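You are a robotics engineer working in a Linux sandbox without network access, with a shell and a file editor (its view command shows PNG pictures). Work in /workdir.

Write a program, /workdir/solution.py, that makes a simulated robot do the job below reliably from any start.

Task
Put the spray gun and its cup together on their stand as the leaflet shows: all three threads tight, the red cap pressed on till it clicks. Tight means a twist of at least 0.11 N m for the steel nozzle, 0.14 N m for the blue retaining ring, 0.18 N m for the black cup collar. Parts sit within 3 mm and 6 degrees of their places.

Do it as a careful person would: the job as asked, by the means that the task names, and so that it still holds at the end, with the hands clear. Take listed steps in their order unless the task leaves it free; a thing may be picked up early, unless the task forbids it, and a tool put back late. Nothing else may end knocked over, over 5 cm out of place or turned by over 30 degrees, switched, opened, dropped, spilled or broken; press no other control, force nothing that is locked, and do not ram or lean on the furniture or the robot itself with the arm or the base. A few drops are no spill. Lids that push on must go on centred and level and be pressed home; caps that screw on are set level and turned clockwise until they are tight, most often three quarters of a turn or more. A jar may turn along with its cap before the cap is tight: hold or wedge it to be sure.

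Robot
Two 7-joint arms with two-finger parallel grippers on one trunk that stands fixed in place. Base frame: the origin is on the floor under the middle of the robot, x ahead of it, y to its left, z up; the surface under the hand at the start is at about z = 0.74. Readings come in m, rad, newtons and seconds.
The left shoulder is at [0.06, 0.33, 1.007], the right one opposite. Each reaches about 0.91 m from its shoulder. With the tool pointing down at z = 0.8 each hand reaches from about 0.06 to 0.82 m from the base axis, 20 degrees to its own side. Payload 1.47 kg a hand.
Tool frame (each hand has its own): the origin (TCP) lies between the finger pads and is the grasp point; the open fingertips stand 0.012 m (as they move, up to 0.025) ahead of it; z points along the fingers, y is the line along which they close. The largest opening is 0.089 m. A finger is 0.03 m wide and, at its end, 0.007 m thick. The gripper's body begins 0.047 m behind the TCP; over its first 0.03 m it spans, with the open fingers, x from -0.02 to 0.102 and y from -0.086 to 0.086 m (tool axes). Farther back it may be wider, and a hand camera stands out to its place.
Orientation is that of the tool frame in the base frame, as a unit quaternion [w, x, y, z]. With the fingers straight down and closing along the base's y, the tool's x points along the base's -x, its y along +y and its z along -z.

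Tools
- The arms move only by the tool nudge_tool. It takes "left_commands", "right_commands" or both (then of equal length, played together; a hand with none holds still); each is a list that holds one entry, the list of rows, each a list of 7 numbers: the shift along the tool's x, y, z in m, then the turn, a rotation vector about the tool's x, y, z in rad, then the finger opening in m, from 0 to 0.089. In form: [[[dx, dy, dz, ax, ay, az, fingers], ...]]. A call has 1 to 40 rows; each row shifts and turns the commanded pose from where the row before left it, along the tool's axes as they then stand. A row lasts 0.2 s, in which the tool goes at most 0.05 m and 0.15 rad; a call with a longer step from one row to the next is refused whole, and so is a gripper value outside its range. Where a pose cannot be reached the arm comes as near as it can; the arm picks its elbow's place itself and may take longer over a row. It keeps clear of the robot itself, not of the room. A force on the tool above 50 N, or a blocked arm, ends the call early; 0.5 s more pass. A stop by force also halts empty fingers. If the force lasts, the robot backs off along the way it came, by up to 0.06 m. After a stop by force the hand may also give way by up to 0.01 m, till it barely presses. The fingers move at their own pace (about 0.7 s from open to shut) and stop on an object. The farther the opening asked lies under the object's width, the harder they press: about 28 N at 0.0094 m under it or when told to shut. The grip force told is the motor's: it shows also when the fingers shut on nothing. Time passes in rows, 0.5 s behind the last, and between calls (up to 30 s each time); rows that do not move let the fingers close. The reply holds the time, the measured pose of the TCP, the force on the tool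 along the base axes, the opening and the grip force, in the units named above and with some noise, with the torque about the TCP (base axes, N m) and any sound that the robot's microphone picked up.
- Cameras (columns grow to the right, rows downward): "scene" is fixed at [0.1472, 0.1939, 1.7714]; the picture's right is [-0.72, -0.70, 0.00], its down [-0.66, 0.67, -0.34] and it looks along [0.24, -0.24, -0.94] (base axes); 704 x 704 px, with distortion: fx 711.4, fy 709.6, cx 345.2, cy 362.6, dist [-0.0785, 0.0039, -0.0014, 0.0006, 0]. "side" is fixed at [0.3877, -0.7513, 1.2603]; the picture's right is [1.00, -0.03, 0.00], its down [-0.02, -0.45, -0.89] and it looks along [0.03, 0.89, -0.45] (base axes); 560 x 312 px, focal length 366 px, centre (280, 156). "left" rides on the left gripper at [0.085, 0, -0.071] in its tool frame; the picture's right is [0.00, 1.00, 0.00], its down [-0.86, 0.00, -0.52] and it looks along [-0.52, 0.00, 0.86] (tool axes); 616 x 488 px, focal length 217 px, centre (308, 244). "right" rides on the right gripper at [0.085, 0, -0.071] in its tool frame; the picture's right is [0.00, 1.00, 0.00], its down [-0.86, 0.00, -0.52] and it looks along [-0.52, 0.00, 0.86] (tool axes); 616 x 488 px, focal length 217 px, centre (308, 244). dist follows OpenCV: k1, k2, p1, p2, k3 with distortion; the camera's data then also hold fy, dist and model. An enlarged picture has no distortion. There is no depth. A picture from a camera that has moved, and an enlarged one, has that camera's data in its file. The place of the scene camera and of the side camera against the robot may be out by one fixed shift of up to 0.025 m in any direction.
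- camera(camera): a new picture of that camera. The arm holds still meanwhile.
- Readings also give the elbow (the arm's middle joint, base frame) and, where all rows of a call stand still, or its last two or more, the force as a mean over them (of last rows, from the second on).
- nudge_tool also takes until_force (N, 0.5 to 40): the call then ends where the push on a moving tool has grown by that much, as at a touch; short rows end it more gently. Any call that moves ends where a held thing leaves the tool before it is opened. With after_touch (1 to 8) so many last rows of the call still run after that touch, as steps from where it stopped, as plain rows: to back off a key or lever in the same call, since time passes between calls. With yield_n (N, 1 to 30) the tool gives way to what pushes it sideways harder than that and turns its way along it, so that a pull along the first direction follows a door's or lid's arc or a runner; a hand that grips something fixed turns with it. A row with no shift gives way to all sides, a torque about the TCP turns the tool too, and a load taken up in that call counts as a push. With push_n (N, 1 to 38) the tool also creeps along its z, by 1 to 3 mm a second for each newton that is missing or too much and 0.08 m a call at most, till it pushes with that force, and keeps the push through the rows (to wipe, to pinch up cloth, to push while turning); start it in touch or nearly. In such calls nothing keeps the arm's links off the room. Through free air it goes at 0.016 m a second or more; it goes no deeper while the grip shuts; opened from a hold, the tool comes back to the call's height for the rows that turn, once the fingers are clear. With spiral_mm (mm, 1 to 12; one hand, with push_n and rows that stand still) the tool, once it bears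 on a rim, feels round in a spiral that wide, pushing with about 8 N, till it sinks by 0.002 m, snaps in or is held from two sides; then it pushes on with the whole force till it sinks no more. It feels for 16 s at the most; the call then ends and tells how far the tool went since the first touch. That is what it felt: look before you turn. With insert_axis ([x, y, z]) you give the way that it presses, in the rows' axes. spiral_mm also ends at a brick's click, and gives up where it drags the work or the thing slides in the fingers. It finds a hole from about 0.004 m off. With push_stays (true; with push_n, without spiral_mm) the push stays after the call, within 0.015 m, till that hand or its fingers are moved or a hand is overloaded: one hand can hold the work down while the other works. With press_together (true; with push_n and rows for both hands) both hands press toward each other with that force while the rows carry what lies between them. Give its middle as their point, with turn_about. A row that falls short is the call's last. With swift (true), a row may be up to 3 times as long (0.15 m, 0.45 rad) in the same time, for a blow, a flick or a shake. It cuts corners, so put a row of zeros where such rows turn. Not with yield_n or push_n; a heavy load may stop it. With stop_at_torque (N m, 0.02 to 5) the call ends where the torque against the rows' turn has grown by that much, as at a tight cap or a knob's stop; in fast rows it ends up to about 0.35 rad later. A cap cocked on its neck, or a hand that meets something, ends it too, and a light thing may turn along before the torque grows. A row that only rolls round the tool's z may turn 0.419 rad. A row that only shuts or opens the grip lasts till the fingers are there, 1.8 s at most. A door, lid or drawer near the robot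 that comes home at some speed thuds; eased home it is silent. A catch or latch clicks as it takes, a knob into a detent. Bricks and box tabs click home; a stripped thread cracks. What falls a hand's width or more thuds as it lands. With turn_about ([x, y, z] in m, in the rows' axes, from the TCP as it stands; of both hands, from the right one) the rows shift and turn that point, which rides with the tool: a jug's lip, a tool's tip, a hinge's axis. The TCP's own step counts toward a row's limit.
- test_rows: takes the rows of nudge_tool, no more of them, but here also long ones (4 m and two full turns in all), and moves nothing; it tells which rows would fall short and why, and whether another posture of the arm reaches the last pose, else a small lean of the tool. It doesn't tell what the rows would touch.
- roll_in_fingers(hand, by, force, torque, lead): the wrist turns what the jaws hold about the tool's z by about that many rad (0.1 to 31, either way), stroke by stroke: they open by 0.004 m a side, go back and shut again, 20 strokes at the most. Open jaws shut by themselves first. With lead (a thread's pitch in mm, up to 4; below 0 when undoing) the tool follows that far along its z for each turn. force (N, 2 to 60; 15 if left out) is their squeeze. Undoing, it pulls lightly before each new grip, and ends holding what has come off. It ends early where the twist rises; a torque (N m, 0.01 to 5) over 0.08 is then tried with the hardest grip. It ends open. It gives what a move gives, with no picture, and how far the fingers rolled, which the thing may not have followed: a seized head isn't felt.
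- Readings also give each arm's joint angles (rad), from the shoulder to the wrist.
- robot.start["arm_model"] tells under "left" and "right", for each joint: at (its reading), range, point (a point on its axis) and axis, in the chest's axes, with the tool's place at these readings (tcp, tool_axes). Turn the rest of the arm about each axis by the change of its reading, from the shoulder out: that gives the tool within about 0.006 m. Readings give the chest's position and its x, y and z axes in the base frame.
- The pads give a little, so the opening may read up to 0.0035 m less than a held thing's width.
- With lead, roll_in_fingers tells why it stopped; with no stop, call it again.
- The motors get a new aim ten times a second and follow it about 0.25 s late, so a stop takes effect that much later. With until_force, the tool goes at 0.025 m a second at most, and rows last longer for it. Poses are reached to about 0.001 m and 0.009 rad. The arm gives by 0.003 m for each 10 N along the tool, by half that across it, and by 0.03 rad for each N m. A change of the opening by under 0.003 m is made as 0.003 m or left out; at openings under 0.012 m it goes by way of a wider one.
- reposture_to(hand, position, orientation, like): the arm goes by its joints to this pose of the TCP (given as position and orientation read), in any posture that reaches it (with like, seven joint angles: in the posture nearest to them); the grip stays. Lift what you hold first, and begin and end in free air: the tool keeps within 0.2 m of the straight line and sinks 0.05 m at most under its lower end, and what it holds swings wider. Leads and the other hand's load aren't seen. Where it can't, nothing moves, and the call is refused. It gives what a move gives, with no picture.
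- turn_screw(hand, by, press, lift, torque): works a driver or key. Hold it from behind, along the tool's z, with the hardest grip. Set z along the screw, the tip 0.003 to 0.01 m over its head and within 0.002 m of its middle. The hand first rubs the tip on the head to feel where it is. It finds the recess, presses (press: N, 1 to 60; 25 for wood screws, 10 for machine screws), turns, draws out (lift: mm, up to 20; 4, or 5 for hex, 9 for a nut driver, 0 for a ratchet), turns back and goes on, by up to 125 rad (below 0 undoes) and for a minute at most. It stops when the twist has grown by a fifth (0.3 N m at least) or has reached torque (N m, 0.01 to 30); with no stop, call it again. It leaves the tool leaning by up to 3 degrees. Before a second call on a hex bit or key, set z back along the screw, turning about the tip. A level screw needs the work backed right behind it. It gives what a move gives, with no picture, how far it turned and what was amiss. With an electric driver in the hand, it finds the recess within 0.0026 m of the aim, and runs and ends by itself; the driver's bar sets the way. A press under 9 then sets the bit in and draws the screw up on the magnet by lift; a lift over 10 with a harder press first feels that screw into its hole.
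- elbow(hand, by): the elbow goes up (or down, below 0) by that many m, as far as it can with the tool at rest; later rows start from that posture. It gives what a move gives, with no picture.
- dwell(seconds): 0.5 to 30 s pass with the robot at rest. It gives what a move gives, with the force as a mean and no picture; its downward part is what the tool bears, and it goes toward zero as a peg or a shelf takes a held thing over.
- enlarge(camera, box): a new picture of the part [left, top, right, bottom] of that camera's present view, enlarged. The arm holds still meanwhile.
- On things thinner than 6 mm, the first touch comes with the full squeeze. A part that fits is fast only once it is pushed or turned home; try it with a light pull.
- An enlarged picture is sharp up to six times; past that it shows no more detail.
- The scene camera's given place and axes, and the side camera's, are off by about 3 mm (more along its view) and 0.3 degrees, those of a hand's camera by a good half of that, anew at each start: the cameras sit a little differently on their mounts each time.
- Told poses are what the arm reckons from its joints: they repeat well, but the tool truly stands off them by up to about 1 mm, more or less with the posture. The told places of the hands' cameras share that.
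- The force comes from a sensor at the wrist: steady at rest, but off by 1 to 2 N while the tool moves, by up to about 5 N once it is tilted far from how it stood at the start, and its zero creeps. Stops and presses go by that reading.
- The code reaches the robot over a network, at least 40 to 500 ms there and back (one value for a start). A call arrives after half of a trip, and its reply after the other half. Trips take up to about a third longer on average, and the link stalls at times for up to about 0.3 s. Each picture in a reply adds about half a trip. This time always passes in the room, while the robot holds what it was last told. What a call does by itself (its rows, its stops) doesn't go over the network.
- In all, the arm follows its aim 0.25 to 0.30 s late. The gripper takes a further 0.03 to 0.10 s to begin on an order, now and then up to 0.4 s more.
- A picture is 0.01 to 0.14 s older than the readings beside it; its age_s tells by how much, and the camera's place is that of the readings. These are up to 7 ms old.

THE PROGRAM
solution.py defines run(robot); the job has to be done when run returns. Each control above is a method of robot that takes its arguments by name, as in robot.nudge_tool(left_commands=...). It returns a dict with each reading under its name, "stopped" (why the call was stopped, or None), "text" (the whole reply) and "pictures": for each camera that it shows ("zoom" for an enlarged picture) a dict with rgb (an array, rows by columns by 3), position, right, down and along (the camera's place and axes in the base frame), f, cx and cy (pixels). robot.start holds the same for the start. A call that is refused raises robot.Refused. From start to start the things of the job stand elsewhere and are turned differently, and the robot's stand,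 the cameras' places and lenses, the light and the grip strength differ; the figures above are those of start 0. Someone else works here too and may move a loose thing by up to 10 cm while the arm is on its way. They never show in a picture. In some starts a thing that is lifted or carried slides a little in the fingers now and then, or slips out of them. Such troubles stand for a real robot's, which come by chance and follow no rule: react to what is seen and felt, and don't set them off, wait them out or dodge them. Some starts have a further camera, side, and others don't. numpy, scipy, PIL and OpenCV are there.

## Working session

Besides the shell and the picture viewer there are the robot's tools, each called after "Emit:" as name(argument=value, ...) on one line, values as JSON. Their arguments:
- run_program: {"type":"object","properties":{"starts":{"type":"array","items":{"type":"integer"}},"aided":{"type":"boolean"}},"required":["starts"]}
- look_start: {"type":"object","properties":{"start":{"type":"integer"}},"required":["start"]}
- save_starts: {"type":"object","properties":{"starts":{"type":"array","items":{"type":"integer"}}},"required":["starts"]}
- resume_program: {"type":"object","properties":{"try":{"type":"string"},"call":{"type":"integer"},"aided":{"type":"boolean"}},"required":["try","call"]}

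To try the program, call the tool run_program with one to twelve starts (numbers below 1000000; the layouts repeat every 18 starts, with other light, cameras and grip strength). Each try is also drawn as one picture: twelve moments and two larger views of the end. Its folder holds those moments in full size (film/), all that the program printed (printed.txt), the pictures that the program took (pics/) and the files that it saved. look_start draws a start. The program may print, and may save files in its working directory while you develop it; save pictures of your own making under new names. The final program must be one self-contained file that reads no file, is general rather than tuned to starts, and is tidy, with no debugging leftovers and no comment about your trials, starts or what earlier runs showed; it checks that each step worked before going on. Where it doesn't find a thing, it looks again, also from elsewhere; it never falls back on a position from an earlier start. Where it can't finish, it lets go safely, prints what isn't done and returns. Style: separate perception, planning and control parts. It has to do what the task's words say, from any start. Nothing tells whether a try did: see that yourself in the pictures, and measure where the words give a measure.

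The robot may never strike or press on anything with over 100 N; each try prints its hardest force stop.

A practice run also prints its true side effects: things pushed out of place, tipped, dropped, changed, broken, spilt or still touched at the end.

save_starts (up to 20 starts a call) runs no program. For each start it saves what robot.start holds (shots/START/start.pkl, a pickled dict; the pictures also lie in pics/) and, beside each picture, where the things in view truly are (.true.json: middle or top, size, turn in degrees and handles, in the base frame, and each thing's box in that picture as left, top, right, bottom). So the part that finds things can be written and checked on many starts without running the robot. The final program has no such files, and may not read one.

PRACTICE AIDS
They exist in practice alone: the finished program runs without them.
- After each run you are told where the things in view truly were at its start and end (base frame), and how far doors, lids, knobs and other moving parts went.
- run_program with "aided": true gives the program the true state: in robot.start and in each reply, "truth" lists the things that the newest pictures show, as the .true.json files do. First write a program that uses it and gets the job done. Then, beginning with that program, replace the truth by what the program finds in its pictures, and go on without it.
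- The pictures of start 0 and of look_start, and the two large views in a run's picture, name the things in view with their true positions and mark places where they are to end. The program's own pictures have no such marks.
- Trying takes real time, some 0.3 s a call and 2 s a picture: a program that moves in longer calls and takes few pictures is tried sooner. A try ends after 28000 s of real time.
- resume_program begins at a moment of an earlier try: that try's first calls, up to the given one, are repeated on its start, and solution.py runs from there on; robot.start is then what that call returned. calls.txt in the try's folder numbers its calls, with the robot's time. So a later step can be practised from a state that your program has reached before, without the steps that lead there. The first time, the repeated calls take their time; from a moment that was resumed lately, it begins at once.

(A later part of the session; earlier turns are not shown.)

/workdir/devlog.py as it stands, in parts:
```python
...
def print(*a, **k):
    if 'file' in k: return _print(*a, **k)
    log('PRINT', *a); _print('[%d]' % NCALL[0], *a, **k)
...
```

Emit:
run_program(starts=[237,238,239,240,241,242,244,246,249,251,253,261])

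```text
start 237: the program ran to its end; ended at 943 s after 441 calls; force stops 0; side effects: none; picture: runs/047_start237/film.png
truly, at the start (base frame, m): needle spring middle [0.671, 0.305, 0.752], turned 84.0 degrees; paint needle middle [0.518, -0.023, 0.775], turned -98.0 degrees; white gasket middle [0.51, -0.078, 0.757], turned -98.0 degrees; black baffle ring middle [0.503, -0.174, 0.744], turned 18.0 degrees; brass air cap middle [0.721, -0.052, 0.758], turned -163.0 degrees; grey outer cup middle [0.65, 0.171, 0.772], turned -124.0 degrees; white cup liner middle [0.497, 0.205, 0.769], turned 62.0 degrees; green strainer middle [0.75, 0.25, 0.751], turned -132.0 degrees; yellow cup lid middle [0.426, -0.02, 0.758], turned -142.0 degrees; steel nozzle middle [0.718, -0.265, 0.752], turned -60.0 degrees; blue retaining ring middle [0.759, -0.168, 0.753], turned -16.0 degrees; black cup collar middle [0.734, 0.052, 0.748], turned -77.0 degrees; red spout cap middle [0.66, -0.248, 0.748], turned 77.0 degrees; parts block middle [0.518, -0.028, 0.748], turned -98.0 degrees
truly, at the end (base frame, m): paint needle middle [0.62, -0.045, 0.867], turned -110.0 degrees; white gasket middle [0.62, -0.045, 0.867], turned -88.0 degrees; black baffle ring middle [0.62, -0.045, 0.873], turned 30.0 degrees; brass air cap middle [0.62, -0.045, 0.896], turned -91.0 degrees; grey outer cup middle [0.62, 0.061, 0.78], turned 49.0 degrees; white cup liner middle [0.62, 0.061, 0.785], turned -112.0 degrees; green strainer middle [0.62, 0.06, 0.819], turned 42.0 degrees; yellow cup lid middle [0.62, 0.061, 0.834], turned 44.0 degrees; steel nozzle middle [0.62, -0.045, 0.89], turned -62.0 degrees; blue retaining ring middle [0.62, -0.045, 0.873],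 turned 3.0 degrees; black cup collar middle [0.62, 0.061, 0.814], turned 94.0 degrees; red spout cap middle [0.62, 0.061, 0.853], turned 100.0 degrees; white mailer right front ear middle [0.458, 0.483, 0.741], turned to -0.0 degrees (shut 90.0, open 0.0); white mailer right inner wall middle [0.537, 0.419, 0.741], turned to 0.0 degrees (shut 90.0, open 0.0); white mailer right wall top middle [0.537, 0.448, 0.741], turned to 0.0 degrees (shut 90.0, open 0.0); white mailer front wall middle [0.457, 0.59, 0.741], turned to 0.0 degrees (shut 90.0, open 0.0)
truly, parts that move: white mailer right front ear turns from 90 (shut) to 0 (open) degrees: -0 at the start, -0 to -0 on the way, -0 at the end; white mailer right inner wall turns from 90 (shut) to 0 (open) degrees: 0 at the start, 0 to 0 on the way, 0 at the end; white mailer right wall top turns from 90 (shut) to 0 (open) degrees: 0 at the start, 0 to 0 on the way, 0 at the end; white mailer right back ear turns from 90 (shut) to 0 (open) degrees: 0 at the start, 0 to 0 on the way, 0 at the end; white mailer right lid wing turns from 90 (shut) to 0 (open) degrees: 0 at the start, 0 to 0 on the way, 0 at the end; white mailer front wall turns from 90 (shut) to 0 (open) degrees: 0 at the start, 0 to 0 on the way, 0 at the end
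The gun and its cup are assembled.

start 238: the program ran to its end; ended at 951 s after 464 calls; force stops 0; side effects: none; picture: runs/047_start238/film.png
truly, at the start (base frame, m): needle spring middle [0.396, -0.202, 0.752], turned 66.0 degrees; paint needle middle [0.414, 0.135, 0.775], turned -89.0 degrees; white gasket middle [0.415, 0.08, 0.757], turned -89.0 degrees; black baffle ring middle [0.331, -0.035, 0.744], turned 128.0 degrees; brass air cap middle [0.424, -0.246, 0.758], turned -49.0 degrees; grey outer cup middle [0.363, 0.272, 0.772], turned 129.0 degrees; white cup liner middle [0.614, 0.33, 0.769], turned -76.0 degrees; green strainer middle [0.603, 0.083, 0.751], turned -60.0 degrees; yellow cup lid middle [0.336, 0.041, 0.758], turned 68.0 degrees; steel nozzle middle [0.445, -0.006, 0.752], turned 177.0 degrees; blue retaining ring middle [0.516, -0.176, 0.753], turned 58.0 degrees; black cup collar middle [0.632, 0.197, 0.748], turned -137.0 degrees; red spout cap middle [0.588, -0.223, 0.748], turned 38.0 degrees; parts block middle [0.414, 0.13, 0.748], turned -89.0 degrees
truly, at the end (base frame, m): needle spring middle [0.52, 0.055, 0.826], turned 95.0 degrees; paint needle middle [0.52, 0.055, 0.867], turned -89.0 degrees; white gasket middle [0.52, 0.055, 0.867], turned -90.0 degrees; black baffle ring middle [0.521, 0.055, 0.873], turned 124.0 degrees; brass air cap middle [0.52, 0.055, 0.896], turned -90.0 degrees; grey outer cup middle [0.52, 0.16, 0.78], turned 79.0 degrees; white cup liner middle [0.52, 0.161, 0.785], turned 107.0 degrees; green strainer middle [0.521, 0.161, 0.819], turned 135.0 degrees; yellow cup lid middle [0.52, 0.16, 0.834], turned -75.0 degrees; steel nozzle middle [0.52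, 0.055, 0.89], turned 174.0 degrees; blue retaining ring middle [0.52, 0.055, 0.873], turned 81.0 degrees; black cup collar middle [0.52, 0.16, 0.814], turned 119.0 degrees; red spout cap middle [0.52, 0.16, 0.853], turned 72.0 degrees; white mailer right inner wall middle [0.437, 0.519, 0.741], turned to 0.0 degrees (shut 90.0, open 0.0); white mailer right front ear middle [0.358, 0.583, 0.741], turned to -0.0 degrees (shut 90.0, open 0.0); white mailer right wall top middle [0.437, 0.548, 0.741], turned to 0.0 degrees (shut 90.0, open 0.0)
truly, parts that move: white mailer right inner wall turns from 90 (shut) to 0 (open) degrees: 0 at the start, 0 to 0 on the way, 0 at the end; white mailer right front ear turns from 90 (shut) to 0 (open) degrees: -0 at the start, -0 to -0 on the way, -0 at the end; white mailer right wall top turns from 90 (shut) to 0 (open) degrees: 0 at the start, 0 to 0 on the way, 0 at the end; white mailer right lid wing turns from 90 (shut) to 0 (open) degrees: 0 at the start, 0 to 0 on the way, 0 at the end
Trying again: the left arm was stopped: stopped in row 6 (left hand): the held thing left the tool; the commanded pose is now the measured one.
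The gun and its cup are assembled.

start 239: the program ran to its end; ended at 1027 s after 490 calls; force stops 0; side effects: none; picture: runs/047_start239/film.png
truly, at the start (base frame, m): needle spring middle [0.391, 0.145, 0.752], turned -83.0 degrees; paint needle middle [0.368, 0.017, 0.775], turned -105.0 degrees; white gasket middle [0.354, -0.036, 0.757], turned -105.0 degrees; black baffle ring middle [0.345, -0.216, 0.744], turned 71.0 degrees; brass air cap middle [0.412, -0.196, 0.758], turned 150.0 degrees; grey outer cup middle [0.567, 0.208, 0.772], turned -11.0 degrees; white cup liner middle [0.46, 0.23, 0.769], turned -64.0 degrees; green strainer middle [0.307, 0.156, 0.751], turned -21.0 degrees; yellow cup lid middle [0.453, 0.338, 0.758], turned 158.0 degrees; steel nozzle middle [0.54, -0.256, 0.752], turned 48.0 degrees; blue retaining ring middle [0.6, -0.208, 0.753], turned 115.0 degrees; black cup collar middle [0.593, 0.313, 0.748], turned -161.0 degrees; red spout cap middle [0.647, -0.102, 0.748], turned 42.0 degrees; parts block middle [0.367, 0.012, 0.748], turned -105.0 degrees
truly, at the end (base frame, m): paint needle middle [0.52, 0.005, 0.867], turned -96.0 degrees; white gasket middle [0.52, 0.005, 0.867], turned -109.0 degrees; black baffle ring middle [0.52, 0.006, 0.873], turned 82.0 degrees; brass air cap middle [0.52, 0.006, 0.896], turned 89.0 degrees; grey outer cup middle [0.52, 0.111, 0.78], turned 1.0 degrees; white cup liner middle [0.52, 0.111, 0.785], turned -47.0 degrees; green strainer middle [0.521, 0.112, 0.819], turned 18.0 degrees; yellow cup lid middle [0.52, 0.111, 0.834], turned 159.0 degrees; steel nozzle middle [0.52, 0.005, 0.89], turned 62.0 degrees; blue retaining ring middle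 [0.52, 0.005, 0.873], turned 139.0 degrees; black cup collar middle [0.52, 0.111, 0.814], turned -15.0 degrees; red spout cap middle [0.52, 0.111, 0.853], turned 64.0 degrees; white mailer right front ear middle [0.358, 0.533, 0.741], turned to -0.0 degrees (shut 90.0, open 0.0); white mailer right inner wall middle [0.437, 0.469, 0.741], turned to 0.0 degrees (shut 90.0, open 0.0); white mailer right wall top middle [0.437, 0.498, 0.741], turned to 0.0 degrees (shut 90.0, open 0.0); white mailer right outer wall middle [0.437, 0.527, 0.741], turned to -0.0 degrees (shut 90.0, open 0.0)
truly, parts that move: white mailer right front ear turns from 90 (shut) to 0 (open) degrees: -0 at the start, -0 to -0 on the way, -0 at the end; white mailer right inner wall turns from 90 (shut) to 0 (open) degrees: 0 at the start, 0 to 0 on the way, 0 at the end; white mailer right wall top turns from 90 (shut) to 0 (open) degrees: 0 at the start, 0 to 0 on the way, 0 at the end; white mailer right lid wing turns from 90 (shut) to 0 (open) degrees: 0 at the start, 0 to 0 on the way, 0 at the end; white mailer right outer wall turns from 90 (shut) to 0 (open) degrees: -0 at the start, -0 to -0 on the way, -0 at the end
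Trying again: the left arm was stopped: stopped in row 9 (left hand): the held thing left the tool; the commanded pose is now the measured one.
The gun and its cup are assembled.

start 240: the program ran to its end; ended at 1247 s after 609 calls; force stops 0; side effects: none; picture: runs/047_start240/film.png
truly, at the start (base frame, m): needle spring middle [0.479, -0.062, 0.752], turned 15.0 degrees; paint needle middle [0.501, 0.057, 0.775], turned -81.0 degrees; white gasket middle [0.51, 0.003, 0.757], turned -81.0 degrees; black baffle ring middle [0.726, -0.11, 0.744], turned 4.0 degrees; brass air cap middle [0.414, 0.075, 0.758], turned 51.0 degrees; grey outer cup middle [0.438, 0.209, 0.772], turned 11.0 degrees; white cup liner middle [0.505, 0.329, 0.769], turned 38.0 degrees; green strainer middle [0.559, 0.207, 0.751], turned -22.0 degrees; yellow cup lid middle [0.612, 0.342, 0.758], turned 147.0 degrees; steel nozzle middle [0.476, -0.192, 0.752], turned 72.0 degrees; blue retaining ring middle [0.775, 0.093, 0.753], turned 98.0 degrees; black cup collar middle [0.751, -0.003, 0.748], turned 42.0 degrees; red spout cap middle [0.431, -0.031, 0.748], turned 33.0 degrees; parts block middle [0.502, 0.052, 0.748], turned -81.0 degrees; white mailer right inner wall middle [0.537, 0.469, 0.741], turned to 0.0 degrees (shut 90.0, open 0.0)
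truly, at the end (base frame, m): needle spring middle [0.62, 0.005, 0.826], turned 5.0 degrees; paint needle middle [0.62, 0.005, 0.867], turned -75.0 degrees; white gasket middle [0.62, 0.005, 0.867], turned -81.0 degrees; black baffle ring middle [0.62, 0.005, 0.873], turned 16.0 degrees; brass air cap middle [0.62, 0.005, 0.896], turned 90.0 degrees; grey outer cup middle [0.62, 0.11, 0.78], turned -12.0 degrees; white cup liner middle [0.62, 0.11, 0.785], turned -55.0 degrees; green strainer middle [0.62, 0.11, 0.819], turned -95.0 degrees; yellow cup lid middle [0.62, 0.11, 0.834], turned 50.0 degrees; steel nozzle middle [0.62, 0.005, 0.89], turned 70.0 degrees; blue retaining ring middle [0.62, 0.005, 0.873], turned 87.0 degrees; black cup collar middle [0.62, 0.11, 0.814], turned 2.0 degrees; red spout cap middle [0.62, 0.11, 0.853], turned 55.0 degrees; white mailer right front ear middle [0.458, 0.533, 0.741], turned to -0.0 degrees (shut 90.0, open 0.0); white mailer right inner wall middle [0.537, 0.469, 0.741], turned to 0.0 degrees (shut 90.0, open 0.0); white mailer right wall top middle [0.537, 0.498, 0.741], turned to 0.0 degrees (shut 90.0, open 0.0)
truly, parts that move: white mailer right inner wall turns from 90 (shut) to 0 (open) degrees: 0 at the start, 0 to 0 on the way, 0 at the end; white mailer right front ear turns from 90 (shut) to 0 (open) degrees: -0 at the start, -0 to -0 on the way, -0 at the end; white mailer right wall top turns from 90 (shut) to 0 (open) degrees: 0 at the start, 0 to 0 on the way, 0 at the end; white mailer right outer wall turns from 90 (shut) to 0 (open) degrees: -0 at the start, -0 to -0 on the way, -0 at the end
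Trying again: the left arm was stopped: stopped in row 12 (left hand): the held thing left the tool; the commanded pose is now the measured one.
Trying again: the right arm was stopped: stopped in row 9 (right hand): the held thing left the tool; the commanded pose is now the measured one.
The gun and its cup are assembled.

start 241: the program ran to its end; ended at 1310 s after 556 calls; force stops 0; side effects: none; picture: runs/047_start241/film.png
truly, at the start (base frame, m): needle spring middle [0.376, -0.171, 0.752], turned -174.0 degrees; paint needle middle [0.389, 0.063, 0.775], turned -75.0 degrees; white gasket middle [0.404, 0.01, 0.757], turned -75.0 degrees; black baffle ring middle [0.312, 0.141, 0.744], turned -7.0 degrees; brass air cap middle [0.529, -0.261, 0.758], turned -67.0 degrees; grey outer cup middle [0.622, 0.176, 0.772], turned -2.0 degrees; white cup liner middle [0.398, 0.184, 0.769], turned -161.0 degrees; green strainer middle [0.522, 0.176, 0.751], turned 5.0 degrees; yellow cup lid middle [0.346, -0.076, 0.758], turned 137.0 degrees; steel nozzle middle [0.537, -0.208, 0.752], turned 173.0 degrees; blue retaining ring middle [0.653, -0.299, 0.753], turned 100.0 degrees; black cup collar middle [0.635, -0.02, 0.748], turned 12.0 degrees; red spout cap middle [0.346, -0.267, 0.748], turned 110.0 degrees; parts block middle [0.39, 0.058, 0.748], turned -75.0 degrees
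truly, at the end (base frame, m): needle spring middle [0.52, -0.045, 0.826], turned -167.0 degrees; paint needle middle [0.52, -0.045, 0.867], turned -69.0 degrees; white gasket middle [0.52, -0.045, 0.867], turned -73.0 degrees; black baffle ring middle [0.52, -0.045, 0.873], turned -11.0 degrees; brass air cap middle [0.52, -0.045, 0.896], turned -89.0 degrees; grey outer cup middle [0.52, 0.06, 0.78], turned -119.0 degrees; white cup liner middle [0.521, 0.06, 0.785], turned 27.0 degrees; green strainer middle [0.52, 0.061, 0.819], turned -177.0 degrees; yellow cup lid middle [0.52, 0.061, 0.834], turned -33.0 degrees; steel nozzle middle [0.52, -0.045, 0.89], turned -114.0 degrees; blue retaining ring middle [0.52, -0.045, 0.873], turned -94.0 degrees; black cup collar middle [0.52, 0.06, 0.814], turned 25.0 degrees; red spout cap middle [0.52, 0.061, 0.853], turned 133.0 degrees; white mailer right front ear middle [0.358, 0.483, 0.741], turned to -0.0 degrees (shut 90.0, open 0.0); white mailer right inner wall middle [0.437, 0.419, 0.741], turned to 0.0 degrees (shut 90.0, open 0.0); white mailer right wall top middle [0.437, 0.448, 0.741], turned to 0.0 degrees (shut 90.0, open 0.0)
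truly, parts that move: white mailer right front ear turns from 90 (shut) to 0 (open) degrees: -0 at the start, -0 to -0 on the way, -0 at the end; white mailer right inner wall turns from 90 (shut) to 0 (open) degrees: 0 at the start, 0 to 0 on the way, 0 at the end; white mailer right wall top turns from 90 (shut) to 0 (open) degrees: 0 at the start, 0 to 0 on the way, 0 at the end
Trying again: the right arm was stopped: stopped in row 8 (right hand): the held thing left the tool; the commanded pose is now the measured one.
Trying again: the right arm was stopped: stopped in row 7 (right hand): the held thing left the tool; the commanded pose is now the measured one.
The gun and its cup are assembled.

start 242: the program ran to its end; ended at 976 s after 447 calls; force stops 0; side effects: none; picture: runs/047_start242/film.png
truly, at the start (base frame, m): needle spring middle [0.465, 0.235, 0.752], turned 95.0 degrees; paint needle middle [0.407, 0.056, 0.775], turned -95.0 degrees; white gasket middle [0.402, 0.001, 0.757], turned -95.0 degrees; black baffle ring middle [0.353, -0.125, 0.744], turned 48.0 degrees; brass air cap middle [0.379, -0.191, 0.758], turned -32.0 degrees; grey outer cup middle [0.616, 0.116, 0.772], turned -15.0 degrees; white cup liner middle [0.617, 0.326, 0.769], turned 150.0 degrees; green strainer middle [0.385, 0.364, 0.751], turned 44.0 degrees; yellow cup lid middle [0.317, -0.014, 0.758], turned 165.0 degrees; steel nozzle middle [0.445, -0.096, 0.752], turned -111.0 degrees; blue retaining ring middle [0.618, 0.001, 0.753], turned -145.0 degrees; black cup collar middle [0.383, 0.216, 0.748], turned 163.0 degrees; red spout cap middle [0.462, 0.0, 0.748], turned -105.0 degrees; parts block middle [0.406, 0.051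, 0.748], turned -95.0 degrees
truly, at the end (base frame, m): needle spring middle [0.52, 0.055, 0.826], turned 75.0 degrees; paint needle middle [0.52, 0.055, 0.867], turned -90.0 degrees; white gasket middle [0.52, 0.055, 0.867], turned -100.0 degrees; black baffle ring middle [0.52, 0.055, 0.873], turned 48.0 degrees; brass air cap middle [0.52, 0.055, 0.896], turned -89.0 degrees; grey outer cup middle [0.521, 0.16, 0.78], turned -90.0 degrees; white cup liner middle [0.521, 0.16, 0.785], turned -32.0 degrees; green strainer middle [0.521, 0.16, 0.819], turned -150.0 degrees; yellow cup lid middle [0.521, 0.16, 0.834], turned 31.0 degrees; steel nozzle middle [0.52, 0.055, 0.89], turned -119.0 degrees; blue retaining ring middle [0.52, 0.055, 0.873], turned -145.0 degrees; black cup collar middle [0.521, 0.16, 0.814], turned 60.0 degrees; red spout cap middle [0.521, 0.16, 0.853], turned -93.0 degrees; white mailer right inner wall middle [0.437, 0.519, 0.741], turned to 0.0 degrees (shut 90.0, open 0.0); white mailer right front ear middle [0.358, 0.583, 0.741], turned to -0.0 degrees (shut 90.0, open 0.0); white mailer right wall top middle [0.437, 0.548, 0.741], turned to 0.0 degrees (shut 90.0, open 0.0)
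truly, parts that move: white mailer right inner wall turns from 90 (shut) to 0 (open) degrees: 0 at the start, 0 to 0 on the way, 0 at the end; white mailer right front ear turns from 90 (shut) to 0 (open) degrees: -0 at the start, -0 to -0 on the way, -0 at the end; white mailer right wall top turns from 90 (shut) to 0 (open) degrees: 0 at the start, 0 to 0 on the way, 0 at the end; white mailer right lid wing turns from 90 (shut) to 0 (open) degrees: 0 at the start, 0 to 0 on the way, 0 at the end; white mailer right outer wall turns from 90 (shut) to 0 (open) degrees: -0 at the start, -0 to -0 on the way, -0 at the end
The gun and its cup are assembled.

start 244: the program ran to its end; ended at 892 s after 444 calls; force stops 0; side effects: none; picture: runs/047_start244/film.png
truly, at the start (base frame, m): needle spring middle [0.649, -0.037, 0.752], turned -149.0 degrees; paint needle middle [0.427, -0.039, 0.775], turned -98.0 degrees; white gasket middle [0.419, -0.094, 0.757], turned -98.0 degrees; black baffle ring middle [0.535, -0.272, 0.744], turned -136.0 degrees; brass air cap middle [0.409, -0.296, 0.758], turned -169.0 degrees; grey outer cup middle [0.627, 0.136, 0.772], turned 176.0 degrees; white cup liner middle [0.665, -0.218, 0.769], turned 149.0 degrees; green strainer middle [0.407, 0.125, 0.751], turned -8.0 degrees; yellow cup lid middle [0.53, 0.227, 0.758], turned 82.0 degrees; steel nozzle middle [0.709, -0.018, 0.752], turned 109.0 degrees; blue retaining ring middle [0.416, -0.17, 0.753], turned 2.0 degrees; black cup collar middle [0.647, 0.049, 0.748], turned -6.0 degrees; red spout cap middle [0.703, -0.294, 0.748], turned 155.0 degrees; parts block middle [0.426, -0.044, 0.748], turned -98.0 degrees
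truly, at the end (base frame, m): paint needle middle [0.57, -0.095, 0.867], turned -94.0 degrees; white gasket middle [0.57, -0.094, 0.867], turned -102.0 degrees; black baffle ring middle [0.57, -0.095, 0.873], turned -115.0 degrees; brass air cap middle [0.57, -0.095, 0.896], turned -90.0 degrees; grey outer cup middle [0.57, 0.01, 0.78], turned -75.0 degrees; white cup liner middle [0.57, 0.01, 0.785], turned -67.0 degrees; green strainer middle [0.57, 0.01, 0.819], turned 117.0 degrees; yellow cup lid middle [0.57, 0.01, 0.834], turned -169.0 degrees; steel nozzle middle [0.57, -0.095, 0.89], turned 83.0 degrees; blue retaining ring middle [0.57, -0.095, 0.873], turned 2.0 degrees; black cup collar middle [0.57, 0.01, 0.814], turned -102.0 degrees; red spout cap middle [0.57, 0.01, 0.853], turned 178.0 degrees; white mailer right front ear middle [0.408, 0.433, 0.741], turned to -0.0 degrees (shut 90.0, open 0.0); white mailer front wall middle [0.407, 0.54, 0.741], turned to 0.0 degrees (shut 90.0, open 0.0); white mailer right outer wall middle [0.487, 0.427, 0.741], turned to -0.0 degrees (shut 90.0, open 0.0); white mailer right wall top middle [0.487, 0.398, 0.741], turned to 0.0 degrees (shut 90.0, open 0.0)
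truly, parts that move: white mailer right inner wall turns from 90 (shut) to 0 (open) degrees: 0 at the start, 0 to 0 on the way, 0 at the end; white mailer right wall top turns from 90 (shut) to 0 (open) degrees: 0 at the start, 0 to 0 on the way, 0 at the end; white mailer right front ear turns from 90 (shut) to 0 (open) degrees: -0 at the start, -0 to -0 on the way, -0 at the end; white mailer front wall turns from 90 (shut) to 0 (open) degrees: 0 at the start, 0 to 0 on the way, 0 at the end; white mailer right outer wall turns from 90 (shut) to 0 (open) degrees: -0 at the start, -0 to -0 on the way, -0 at the end
The gun and its cup are assembled.

start 246: the program ran to its end; ended at 1427 s after 882 calls; force stops 0; side effects: none; picture: runs/047_start246/film.png
truly, at the start (base frame, m): needle spring middle [0.418, -0.141, 0.752], turned -2.0 degrees; paint needle middle [0.403, 0.001, 0.775], turned -82.0 degrees; white gasket middle [0.411, -0.053, 0.757], turned -82.0 degrees; black baffle ring middle [0.608, -0.267, 0.744], turned 139.0 degrees; brass air cap middle [0.313, -0.123, 0.758], turned 90.0 degrees; grey outer cup middle [0.538, 0.292, 0.772], turned -105.0 degrees; white cup liner middle [0.38, 0.155, 0.769], turned 134.0 degrees; green strainer middle [0.439, 0.313, 0.751], turned 126.0 degrees; yellow cup lid middle [0.573, 0.177, 0.758], turned -158.0 degrees; steel nozzle middle [0.615, -0.09, 0.752], turned -5.0 degrees; blue retaining ring middle [0.39, -0.274, 0.753], turned 43.0 degrees; black cup collar middle [0.604, 0.038, 0.748], turned -5.0 degrees; red spout cap middle [0.374, -0.186, 0.748], turned -65.0 degrees; parts block middle [0.404, -0.004, 0.748], turned -82.0 degrees
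truly, at the end (base frame, m): needle spring middle [0.52, -0.044, 0.826], turned -9.0 degrees; paint needle middle [0.52, -0.045, 0.867], turned -101.0 degrees; white gasket middle [0.52, -0.045, 0.867], turned -86.0 degrees; black baffle ring middle [0.52, -0.044, 0.873], turned 170.0 degrees; brass air cap middle [0.52, -0.044, 0.896], turned 90.0 degrees; grey outer cup middle [0.52, 0.061, 0.78], turned 135.0 degrees; white cup liner middle [0.519, 0.061, 0.785], turned -138.0 degrees; green strainer middle [0.519, 0.061, 0.819], turned 164.0 degrees; yellow cup lid middle [0.52, 0.062, 0.834], turned -135.0 degrees; steel nozzle middle [0.52, -0.045, 0.89], turned -7.0 degrees; blue retaining ring middle [0.52, -0.045, 0.873], turned 65.0 degrees; black cup collar middle [0.52, 0.061, 0.814], turned 14.0 degrees; red spout cap middle [0.52, 0.062, 0.853], turned -54.0 degrees; white mailer right front ear middle [0.358, 0.483, 0.741], turned to -0.0 degrees (shut 90.0, open 0.0); white mailer right inner wall middle [0.437, 0.419, 0.741], turned to 0.0 degrees (shut 90.0, open 0.0); white mailer right wall top middle [0.437, 0.448, 0.741], turned to 0.0 degrees (shut 90.0, open 0.0)
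truly, parts that move: white mailer right front ear turns from 90 (shut) to 0 (open) degrees: -0 at the start, -0 to -0 on the way, -0 at the end; white mailer right inner wall turns from 90 (shut) to 0 (open) degrees: 0 at the start, 0 to 0 on the way, 0 at the end; white mailer right wall top turns from 90 (shut) to 0 (open) degrees: 0 at the start, 0 to 0 on the way, 0 at the end
Trying again: the collar did not get tight.
The gun and its cup are assembled.

start 249: the program ran to its end; ended at 941 s after 416 calls; force stops 0; side effects: none; picture: runs/047_start249/film.png
truly, at the start (base frame, m): needle spring middle [0.494, 0.365, 0.752], turned 79.0 degrees; paint needle middle [0.461, 0.128, 0.775], turned -87.0 degrees; white gasket middle [0.464, 0.073, 0.757], turned -87.0 degrees; black baffle ring middle [0.432, 0.394, 0.744], turned -7.0 degrees; brass air cap middle [0.458, -0.032, 0.758], turned -68.0 degrees; grey outer cup middle [0.45, 0.28, 0.772], turned 23.0 degrees; white cup liner middle [0.615, 0.349, 0.769], turned -21.0 degrees; green strainer middle [0.374, 0.033, 0.751], turned -115.0 degrees; yellow cup lid middle [0.612, -0.086, 0.758], turned 6.0 degrees; steel nozzle middle [0.656, 0.005, 0.752], turned -91.0 degrees; blue retaining ring middle [0.443, -0.17, 0.753], turned 78.0 degrees; black cup collar middle [0.706, 0.355, 0.748], turned 94.0 degrees; red spout cap middle [0.531, -0.134, 0.748], turned -75.0 degrees; parts block middle [0.461, 0.123, 0.748], turned -87.0 degrees
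truly, at the end (base frame, m): needle spring middle [0.57, 0.105, 0.826], turned 44.0 degrees; paint needle middle [0.57, 0.106, 0.867], turned -94.0 degrees; white gasket middle [0.57, 0.105, 0.867], turned -76.0 degrees; black baffle ring middle [0.57, 0.106, 0.873], turned -46.0 degrees; brass air cap middle [0.57, 0.106, 0.896], turned -90.0 degrees; grey outer cup middle [0.57, 0.21, 0.78], turned -125.0 degrees; white cup liner middle [0.57, 0.21, 0.785], turned 152.0 degrees; green strainer middle [0.57, 0.21, 0.819], turned 106.0 degrees; yellow cup lid middle [0.57, 0.21, 0.834], turned -146.0 degrees; steel nozzle middle [0.57, 0.105, 0.89], turned -91.0 degrees; blue retaining ring middle [0.57, 0.105, 0.873], turned 101.0 degrees; black cup collar middle [0.57, 0.21, 0.814], turned 78.0 degrees; red spout cap middle [0.57, 0.21, 0.853], turned -41.0 degrees; white mailer right inner wall middle [0.487, 0.569, 0.741], turned to 0.0 degrees (shut 90.0, open 0.0); white mailer right front ear middle [0.408, 0.633, 0.741], turned to -0.0 degrees (shut 90.0, open 0.0); green thumb nut middle [0.573, -0.424, 0.748], turned 90.0 degrees
truly, parts that move: white mailer right inner wall turns from 90 (shut) to 0 (open) degrees: 0 at the start, 0 to 0 on the way, 0 at the end; white mailer right front ear turns from 90 (shut) to 0 (open) degrees: -0 at the start, -0 to -0 on the way, -0 at the end; white mailer right wall top turns from 90 (shut) to 0 (open) degrees: 0 at the start, 0 to 0 on the way, 0 at the end; white mailer right outer wall turns from 90 (shut) to 0 (open) degrees: -0 at the start, -0 to -0 on the way, -0 at the end; white mailer right lid wing turns from 90 (shut) to 0 (open) degrees: 0 at the start, 0 to 0 on the way, 0 at the end
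The gun and its cup are assembled.

start 251: the program ran to its end; ended at 1462 s after 458 calls; force stops 0; side effects: none; picture: runs/047_start251/film.png
truly, at the start (base frame, m): needle spring middle [0.437, -0.071, 0.752], turned 154.0 degrees; paint needle middle [0.367, 0.023, 0.775], turned -90.0 degrees; white gasket middle [0.367, -0.032, 0.757], turned -90.0 degrees; black baffle ring middle [0.452, 0.204, 0.744], turned -89.0 degrees; brass air cap middle [0.446, -0.159, 0.758], turned -156.0 degrees; grey outer cup middle [0.634, -0.047, 0.772], turned 24.0 degrees; white cup liner middle [0.507, 0.269, 0.769], turned -72.0 degrees; green strainer middle [0.401, 0.301, 0.751], turned -158.0 degrees; yellow cup lid middle [0.61, 0.245, 0.758], turned -118.0 degrees; steel nozzle middle [0.617, -0.191, 0.752], turned 82.0 degrees; blue retaining ring middle [0.545, -0.184, 0.753], turned -72.0 degrees; black cup collar middle [0.606, 0.156, 0.748], turned 112.0 degrees; red spout cap middle [0.368, -0.243, 0.748], turned 29.0 degrees; parts block middle [0.367, 0.018, 0.748], turned -90.0 degrees; white mailer right inner wall middle [0.437, 0.469, 0.741], turned to 0.0 degrees (shut 90.0, open 0.0); orange brush box middle [0.585, 0.425, 0.748], turned -6.0 degrees
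truly, at the end (base frame, m): needle spring middle [0.52, 0.005, 0.826], turned 163.0 degrees; paint needle middle [0.52, 0.005, 0.867], turned -83.0 degrees; white gasket middle [0.52, 0.005, 0.867], turned -79.0 degrees; black baffle ring middle [0.52, 0.004, 0.873], turned -118.0 degrees; brass air cap middle [0.446, -0.159, 0.758], turned -156.0 degrees; grey outer cup middle [0.634, -0.047, 0.772], turned 24.0 degrees; white cup liner middle [0.507, 0.269, 0.769], turned -72.0 degrees; green strainer middle [0.401, 0.301, 0.751], turned -158.0 degrees; yellow cup lid middle [0.61, 0.245, 0.758], turned -118.0 degrees; steel nozzle middle [0.677, -0.143, 0.751], turned 103.0 degrees; blue retaining ring middle [0.545, -0.184, 0.753], turned -72.0 degrees; black cup collar middle [0.606, 0.156, 0.748], turned 112.0 degrees; red spout cap middle [0.368, -0.243, 0.748], turned 29.0 degrees; white mailer right front ear middle [0.358, 0.533, 0.741], turned to -0.0 degrees (shut 90.0, open 0.0); white mailer right inner wall middle [0.437, 0.469, 0.741], turned to 0.0 degrees (shut 90.0, open 0.0); white mailer right wall top middle [0.437, 0.498, 0.741], turned to 0.0 degrees (shut 90.0, open 0.0)
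truly, parts that move: white mailer right inner wall turns from 90 (shut) to 0 (open) degrees: 0 at the start, 0 to 0 on the way, 0 at the end; white mailer right front ear turns from 90 (shut) to 0 (open) degrees: -0 at the start, -0 to -0 on the way, -0 at the end; white mailer right wall top turns from 90 (shut) to 0 (open) degrees: 0 at the start, 0 to 0 on the way, 0 at the end; white mailer right lid wing turns from 90 (shut) to 0 (open) degrees: 0 at the start, 0 to 0 on the way, 0 at the end
Trying again: the right arm was stopped: stopped in row 5 (right hand): the held thing left the tool; the commanded pose is now the measured one.
Trying again: the right arm was stopped: stopped in row 6 (right hand): the held thing left the tool; the commanded pose is now the measured one.
Trying again: the fingers did not close on the fallen steel nozzle.
Trying again: the fingers did not close on the fallen steel nozzle.
Trying again: the steel nozzle was not found.
Trying again: there is no room for the fingers at the fallen steel nozzle.
Giving up: the steel nozzle was not found.
Not fitted and fastened: steel nozzle, brass air cap, blue retaining ring, grey outer cup, white cup liner, green strainer, yellow cup lid, black cup collar, red spout cap.

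start 253: the program ran to its end; ended at 899 s after 434 calls; force stops 0; side effects: none; picture: runs/047_start253/film.png
truly, at the start (base frame, m): needle spring middle [0.607, -0.034, 0.752], turned -60.0 degrees; paint needle middle [0.362, 0.073, 0.775], turned -64.0 degrees; white gasket middle [0.386, 0.024, 0.757], turned -64.0 degrees; black baffle ring middle [0.647, -0.04, 0.744], turned 170.0 degrees; brass air cap middle [0.414, -0.087, 0.758], turned -107.0 degrees; grey outer cup middle [0.586, 0.244, 0.772], turned -90.0 degrees; white cup liner middle [0.612, 0.038, 0.769], turned -123.0 degrees; green strainer middle [0.446, 0.266, 0.751], turned 111.0 degrees; yellow cup lid middle [0.352, 0.244, 0.758], turned -92.0 degrees; steel nozzle middle [0.43, -0.22, 0.752], turned 3.0 degrees; blue retaining ring middle [0.522, -0.128, 0.753], turned 11.0 degrees; black cup collar middle [0.623, 0.152, 0.748], turned 72.0 degrees; red spout cap middle [0.622, -0.213, 0.748], turned -161.0 degrees; parts block middle [0.364, 0.069, 0.748], turned -64.0 degrees; green thumb nut middle [0.523, -0.474, 0.748], turned 90.0 degrees; steel washer middle [0.59, -0.472, 0.757], turned 90.0 degrees
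truly, at the end (base frame, m): needle spring middle [0.52, 0.055, 0.826], turned -60.0 degrees; paint needle middle [0.52, 0.055, 0.867], turned -52.0 degrees; white gasket middle [0.52, 0.056, 0.867], turned -54.0 degrees; black baffle ring middle [0.521, 0.055, 0.873], turned -179.0 degrees; brass air cap middle [0.52, 0.055, 0.896], turned -90.0 degrees; grey outer cup middle [0.52, 0.16, 0.78], turned 105.0 degrees; white cup liner middle [0.52, 0.16, 0.785], turned 96.0 degrees; green strainer middle [0.52, 0.16, 0.819], turned -72.0 degrees; yellow cup lid middle [0.52, 0.16, 0.834], turned 97.0 degrees; steel nozzle middle [0.52, 0.055, 0.89], turned 12.0 degrees; blue retaining ring middle [0.52, 0.055, 0.873], turned 24.0 degrees; black cup collar middle [0.52, 0.16, 0.814], turned -11.0 degrees; red spout cap middle [0.52, 0.16, 0.853], turned -126.0 degrees; white mailer right inner wall middle [0.437, 0.519, 0.741], turned to 0.0 degrees (shut 90.0, open 0.0); white mailer right front ear middle [0.358, 0.583, 0.741], turned to -0.0 degrees (shut 90.0, open 0.0); white mailer right wall top middle [0.437, 0.548, 0.741], turned to 0.0 degrees (shut 90.0, open 0.0)
truly, parts that move: white mailer right inner wall turns from 90 (shut) to 0 (open) degrees: 0 at the start, 0 to 0 on the way, 0 at the end; white mailer right front ear turns from 90 (shut) to 0 (open) degrees: -0 at the start, -0 to -0 on the way, -0 at the end; white mailer right wall top turns from 90 (shut) to 0 (open) degrees: 0 at the start, 0 to 0 on the way, 0 at the end
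The gun and its cup are assembled.

start 261: the program ran to its end; ended at 1040 s after 512 calls; force stops 0; side effects: none; picture: runs/047_start261/film.png
truly, at the start (base frame, m): needle spring middle [0.445, -0.344, 0.752], turned -125.0 degrees; paint needle middle [0.44, -0.07, 0.775], turned -96.0 degrees; white gasket middle [0.435, -0.124, 0.757], turned -96.0 degrees; black baffle ring middle [0.712, -0.277, 0.744], turned -44.0 degrees; brass air cap middle [0.377, -0.102, 0.758], turned -102.0 degrees; grey outer cup middle [0.669, 0.033, 0.772], turned 171.0 degrees; white cup liner middle [0.64, 0.174, 0.769], turned 20.0 degrees; green strainer middle [0.463, 0.227, 0.751], turned 70.0 degrees; yellow cup lid middle [0.445, 0.112, 0.758], turned 22.0 degrees; steel nozzle middle [0.428, -0.246, 0.752], turned 123.0 degrees; blue retaining ring middle [0.529, -0.307, 0.753], turned -136.0 degrees; black cup collar middle [0.661, -0.134, 0.748], turned -170.0 degrees; red spout cap middle [0.51, -0.106, 0.748], turned -115.0 degrees; parts block middle [0.44, -0.075, 0.748], turned -96.0 degrees
truly, at the end (base frame, m): needle spring middle [0.57, -0.044, 0.826], turned -82.0 degrees; paint needle middle [0.57, -0.045, 0.867], turned -104.0 degrees; white gasket middle [0.57, -0.045, 0.867], turned -96.0 degrees; black baffle ring middle [0.57, -0.045, 0.873], turned -22.0 degrees; brass air cap middle [0.57, -0.045, 0.896], turned -90.0 degrees; grey outer cup middle [0.57, 0.061, 0.78], turned 167.0 degrees; white cup liner middle [0.57, 0.061, 0.785], turned -54.0 degrees; green strainer middle [0.57, 0.06, 0.819], turned -7.0 degrees; yellow cup lid middle [0.57, 0.061, 0.834], turned -40.0 degrees; steel nozzle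 middle [0.57, -0.045, 0.89], turned 123.0 degrees; blue retaining ring middle [0.57, -0.045, 0.873], turned -113.0 degrees; black cup collar middle [0.57, 0.061, 0.814], turned -89.0 degrees; red spout cap middle [0.57, 0.061, 0.853], turned -115.0 degrees; white mailer right front ear middle [0.408, 0.483, 0.741], turned to -0.0 degrees (shut 90.0, open 0.0); white mailer right inner wall middle [0.487, 0.419, 0.741], turned to 0.0 degrees (shut 90.0, open 0.0); white mailer right wall top middle [0.487, 0.448, 0.741], turned to 0.0 degrees (shut 90.0, open 0.0)
truly, parts that move: white mailer right front ear turns from 90 (shut) to 0 (open) degrees: -0 at the start, -0 to -0 on the way, -0 at the end; white mailer right inner wall turns from 90 (shut) to 0 (open) degrees: 0 at the start, 0 to 0 on the way, 0 at the end; white mailer right wall top turns from 90 (shut) to 0 (open) degrees: 0 at the start, 0 to 0 on the way, 0 at the end
Trying again: the fingers did not close on the blue retaining ring.
The gun and its cup are assembled.
```

```bash
cd /workdir && cmp solution.py final_v3.py && echo same && wc -l solution.py && python3 -c "import ast;ast.parse(open('solution.py').read());print('parses')" && grep -n -i -E "open\(|pickle|truth|imwrite|\.save\(|TODO|debug|start [0-9]|trial" solution.py | head -20; ls; ls runs | tail -15
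```

```text
same
2232 solution.py
parses
__pycache__
a.txt
b.txt
blob.py
build.sh
devlib.py
devlog.py
devsave.py
dv.py
e1.py
e2.py
e3.py
e4.py
e5.py
e6.py
ed.py
ex1.py
ex10.py
ex11.py
ex12.py
ex13.py
ex14.py
ex15.py
ex16.py
ex17.py
ex18.py
ex19.py
ex2.py
ex3.py
ex4.py
ex5.py
ex6.py
ex7.py
ex8.py
ex9.py
final_v1.py
final_v2.py
final_v3.py
lg.sh
mkresume.py
mont.py
o1.txt
o2.txt
pics
rect.py
runs
shapes0.py
shapes1.py
shapes2.py
shots
solution.py
src
src_ctx5
src_ctx6
src_ctx7
src_ctx8
src_ctx9
start0
t1.py
t10.py
t11.py
t12.py
t13.py
t14.py
t15.py
t16.py
t17.py
t18.py
t19.py
t2.py
t20.py
t21.py
t22.py
t22.sh
t23.py
t24.py
t25.py
t26.py
t27.py
t28.py
t29.py
t3.py
t30.py
t31.py
t32.py
t33.py
t34.py
t35.py
t36.py
t37.py
t38.py
t39.py
t4.py
t40.py
t41.py
t42.py
t5.py
t6.py
t7.py
t8.py
t9.py
truth.py
zp.py
044_start226
045_start226
046_start226
047_start237
047_start238
047_start239
047_start240
047_start241
047_start242
047_start244
047_start246
047_start249
047_start251
047_start253
047_start261
```

```bash
cd /workdir && cat runs/047_start251/printed.txt | tail -40; echo ------; cat runs/047_start246/printed.txt | tail -40; echo -----
```

```text
Trying again: the right arm was stopped: stopped in row 5 (right hand): the held thing left the tool; the commanded pose is now the measured one.
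Trying again: the right arm was stopped: stopped in row 6 (right hand): the held thing left the tool; the commanded pose is now the measured one.
Trying again: the fingers did not close on the fallen steel nozzle.
Trying again: the fingers did not close on the fallen steel nozzle.
Trying again: the steel nozzle was not found.
Trying again: there is no room for the fingers at the fallen steel nozzle.
Giving up: the steel nozzle was not found.
Not fitted and fastened: steel nozzle, brass air cap, blue retaining ring, grey outer cup, white cup liner, green strainer, yellow cup lid, black cup collar, red spout cap.
------
Trying again: the collar did not get tight.
The gun and its cup are assembled.
-----
```

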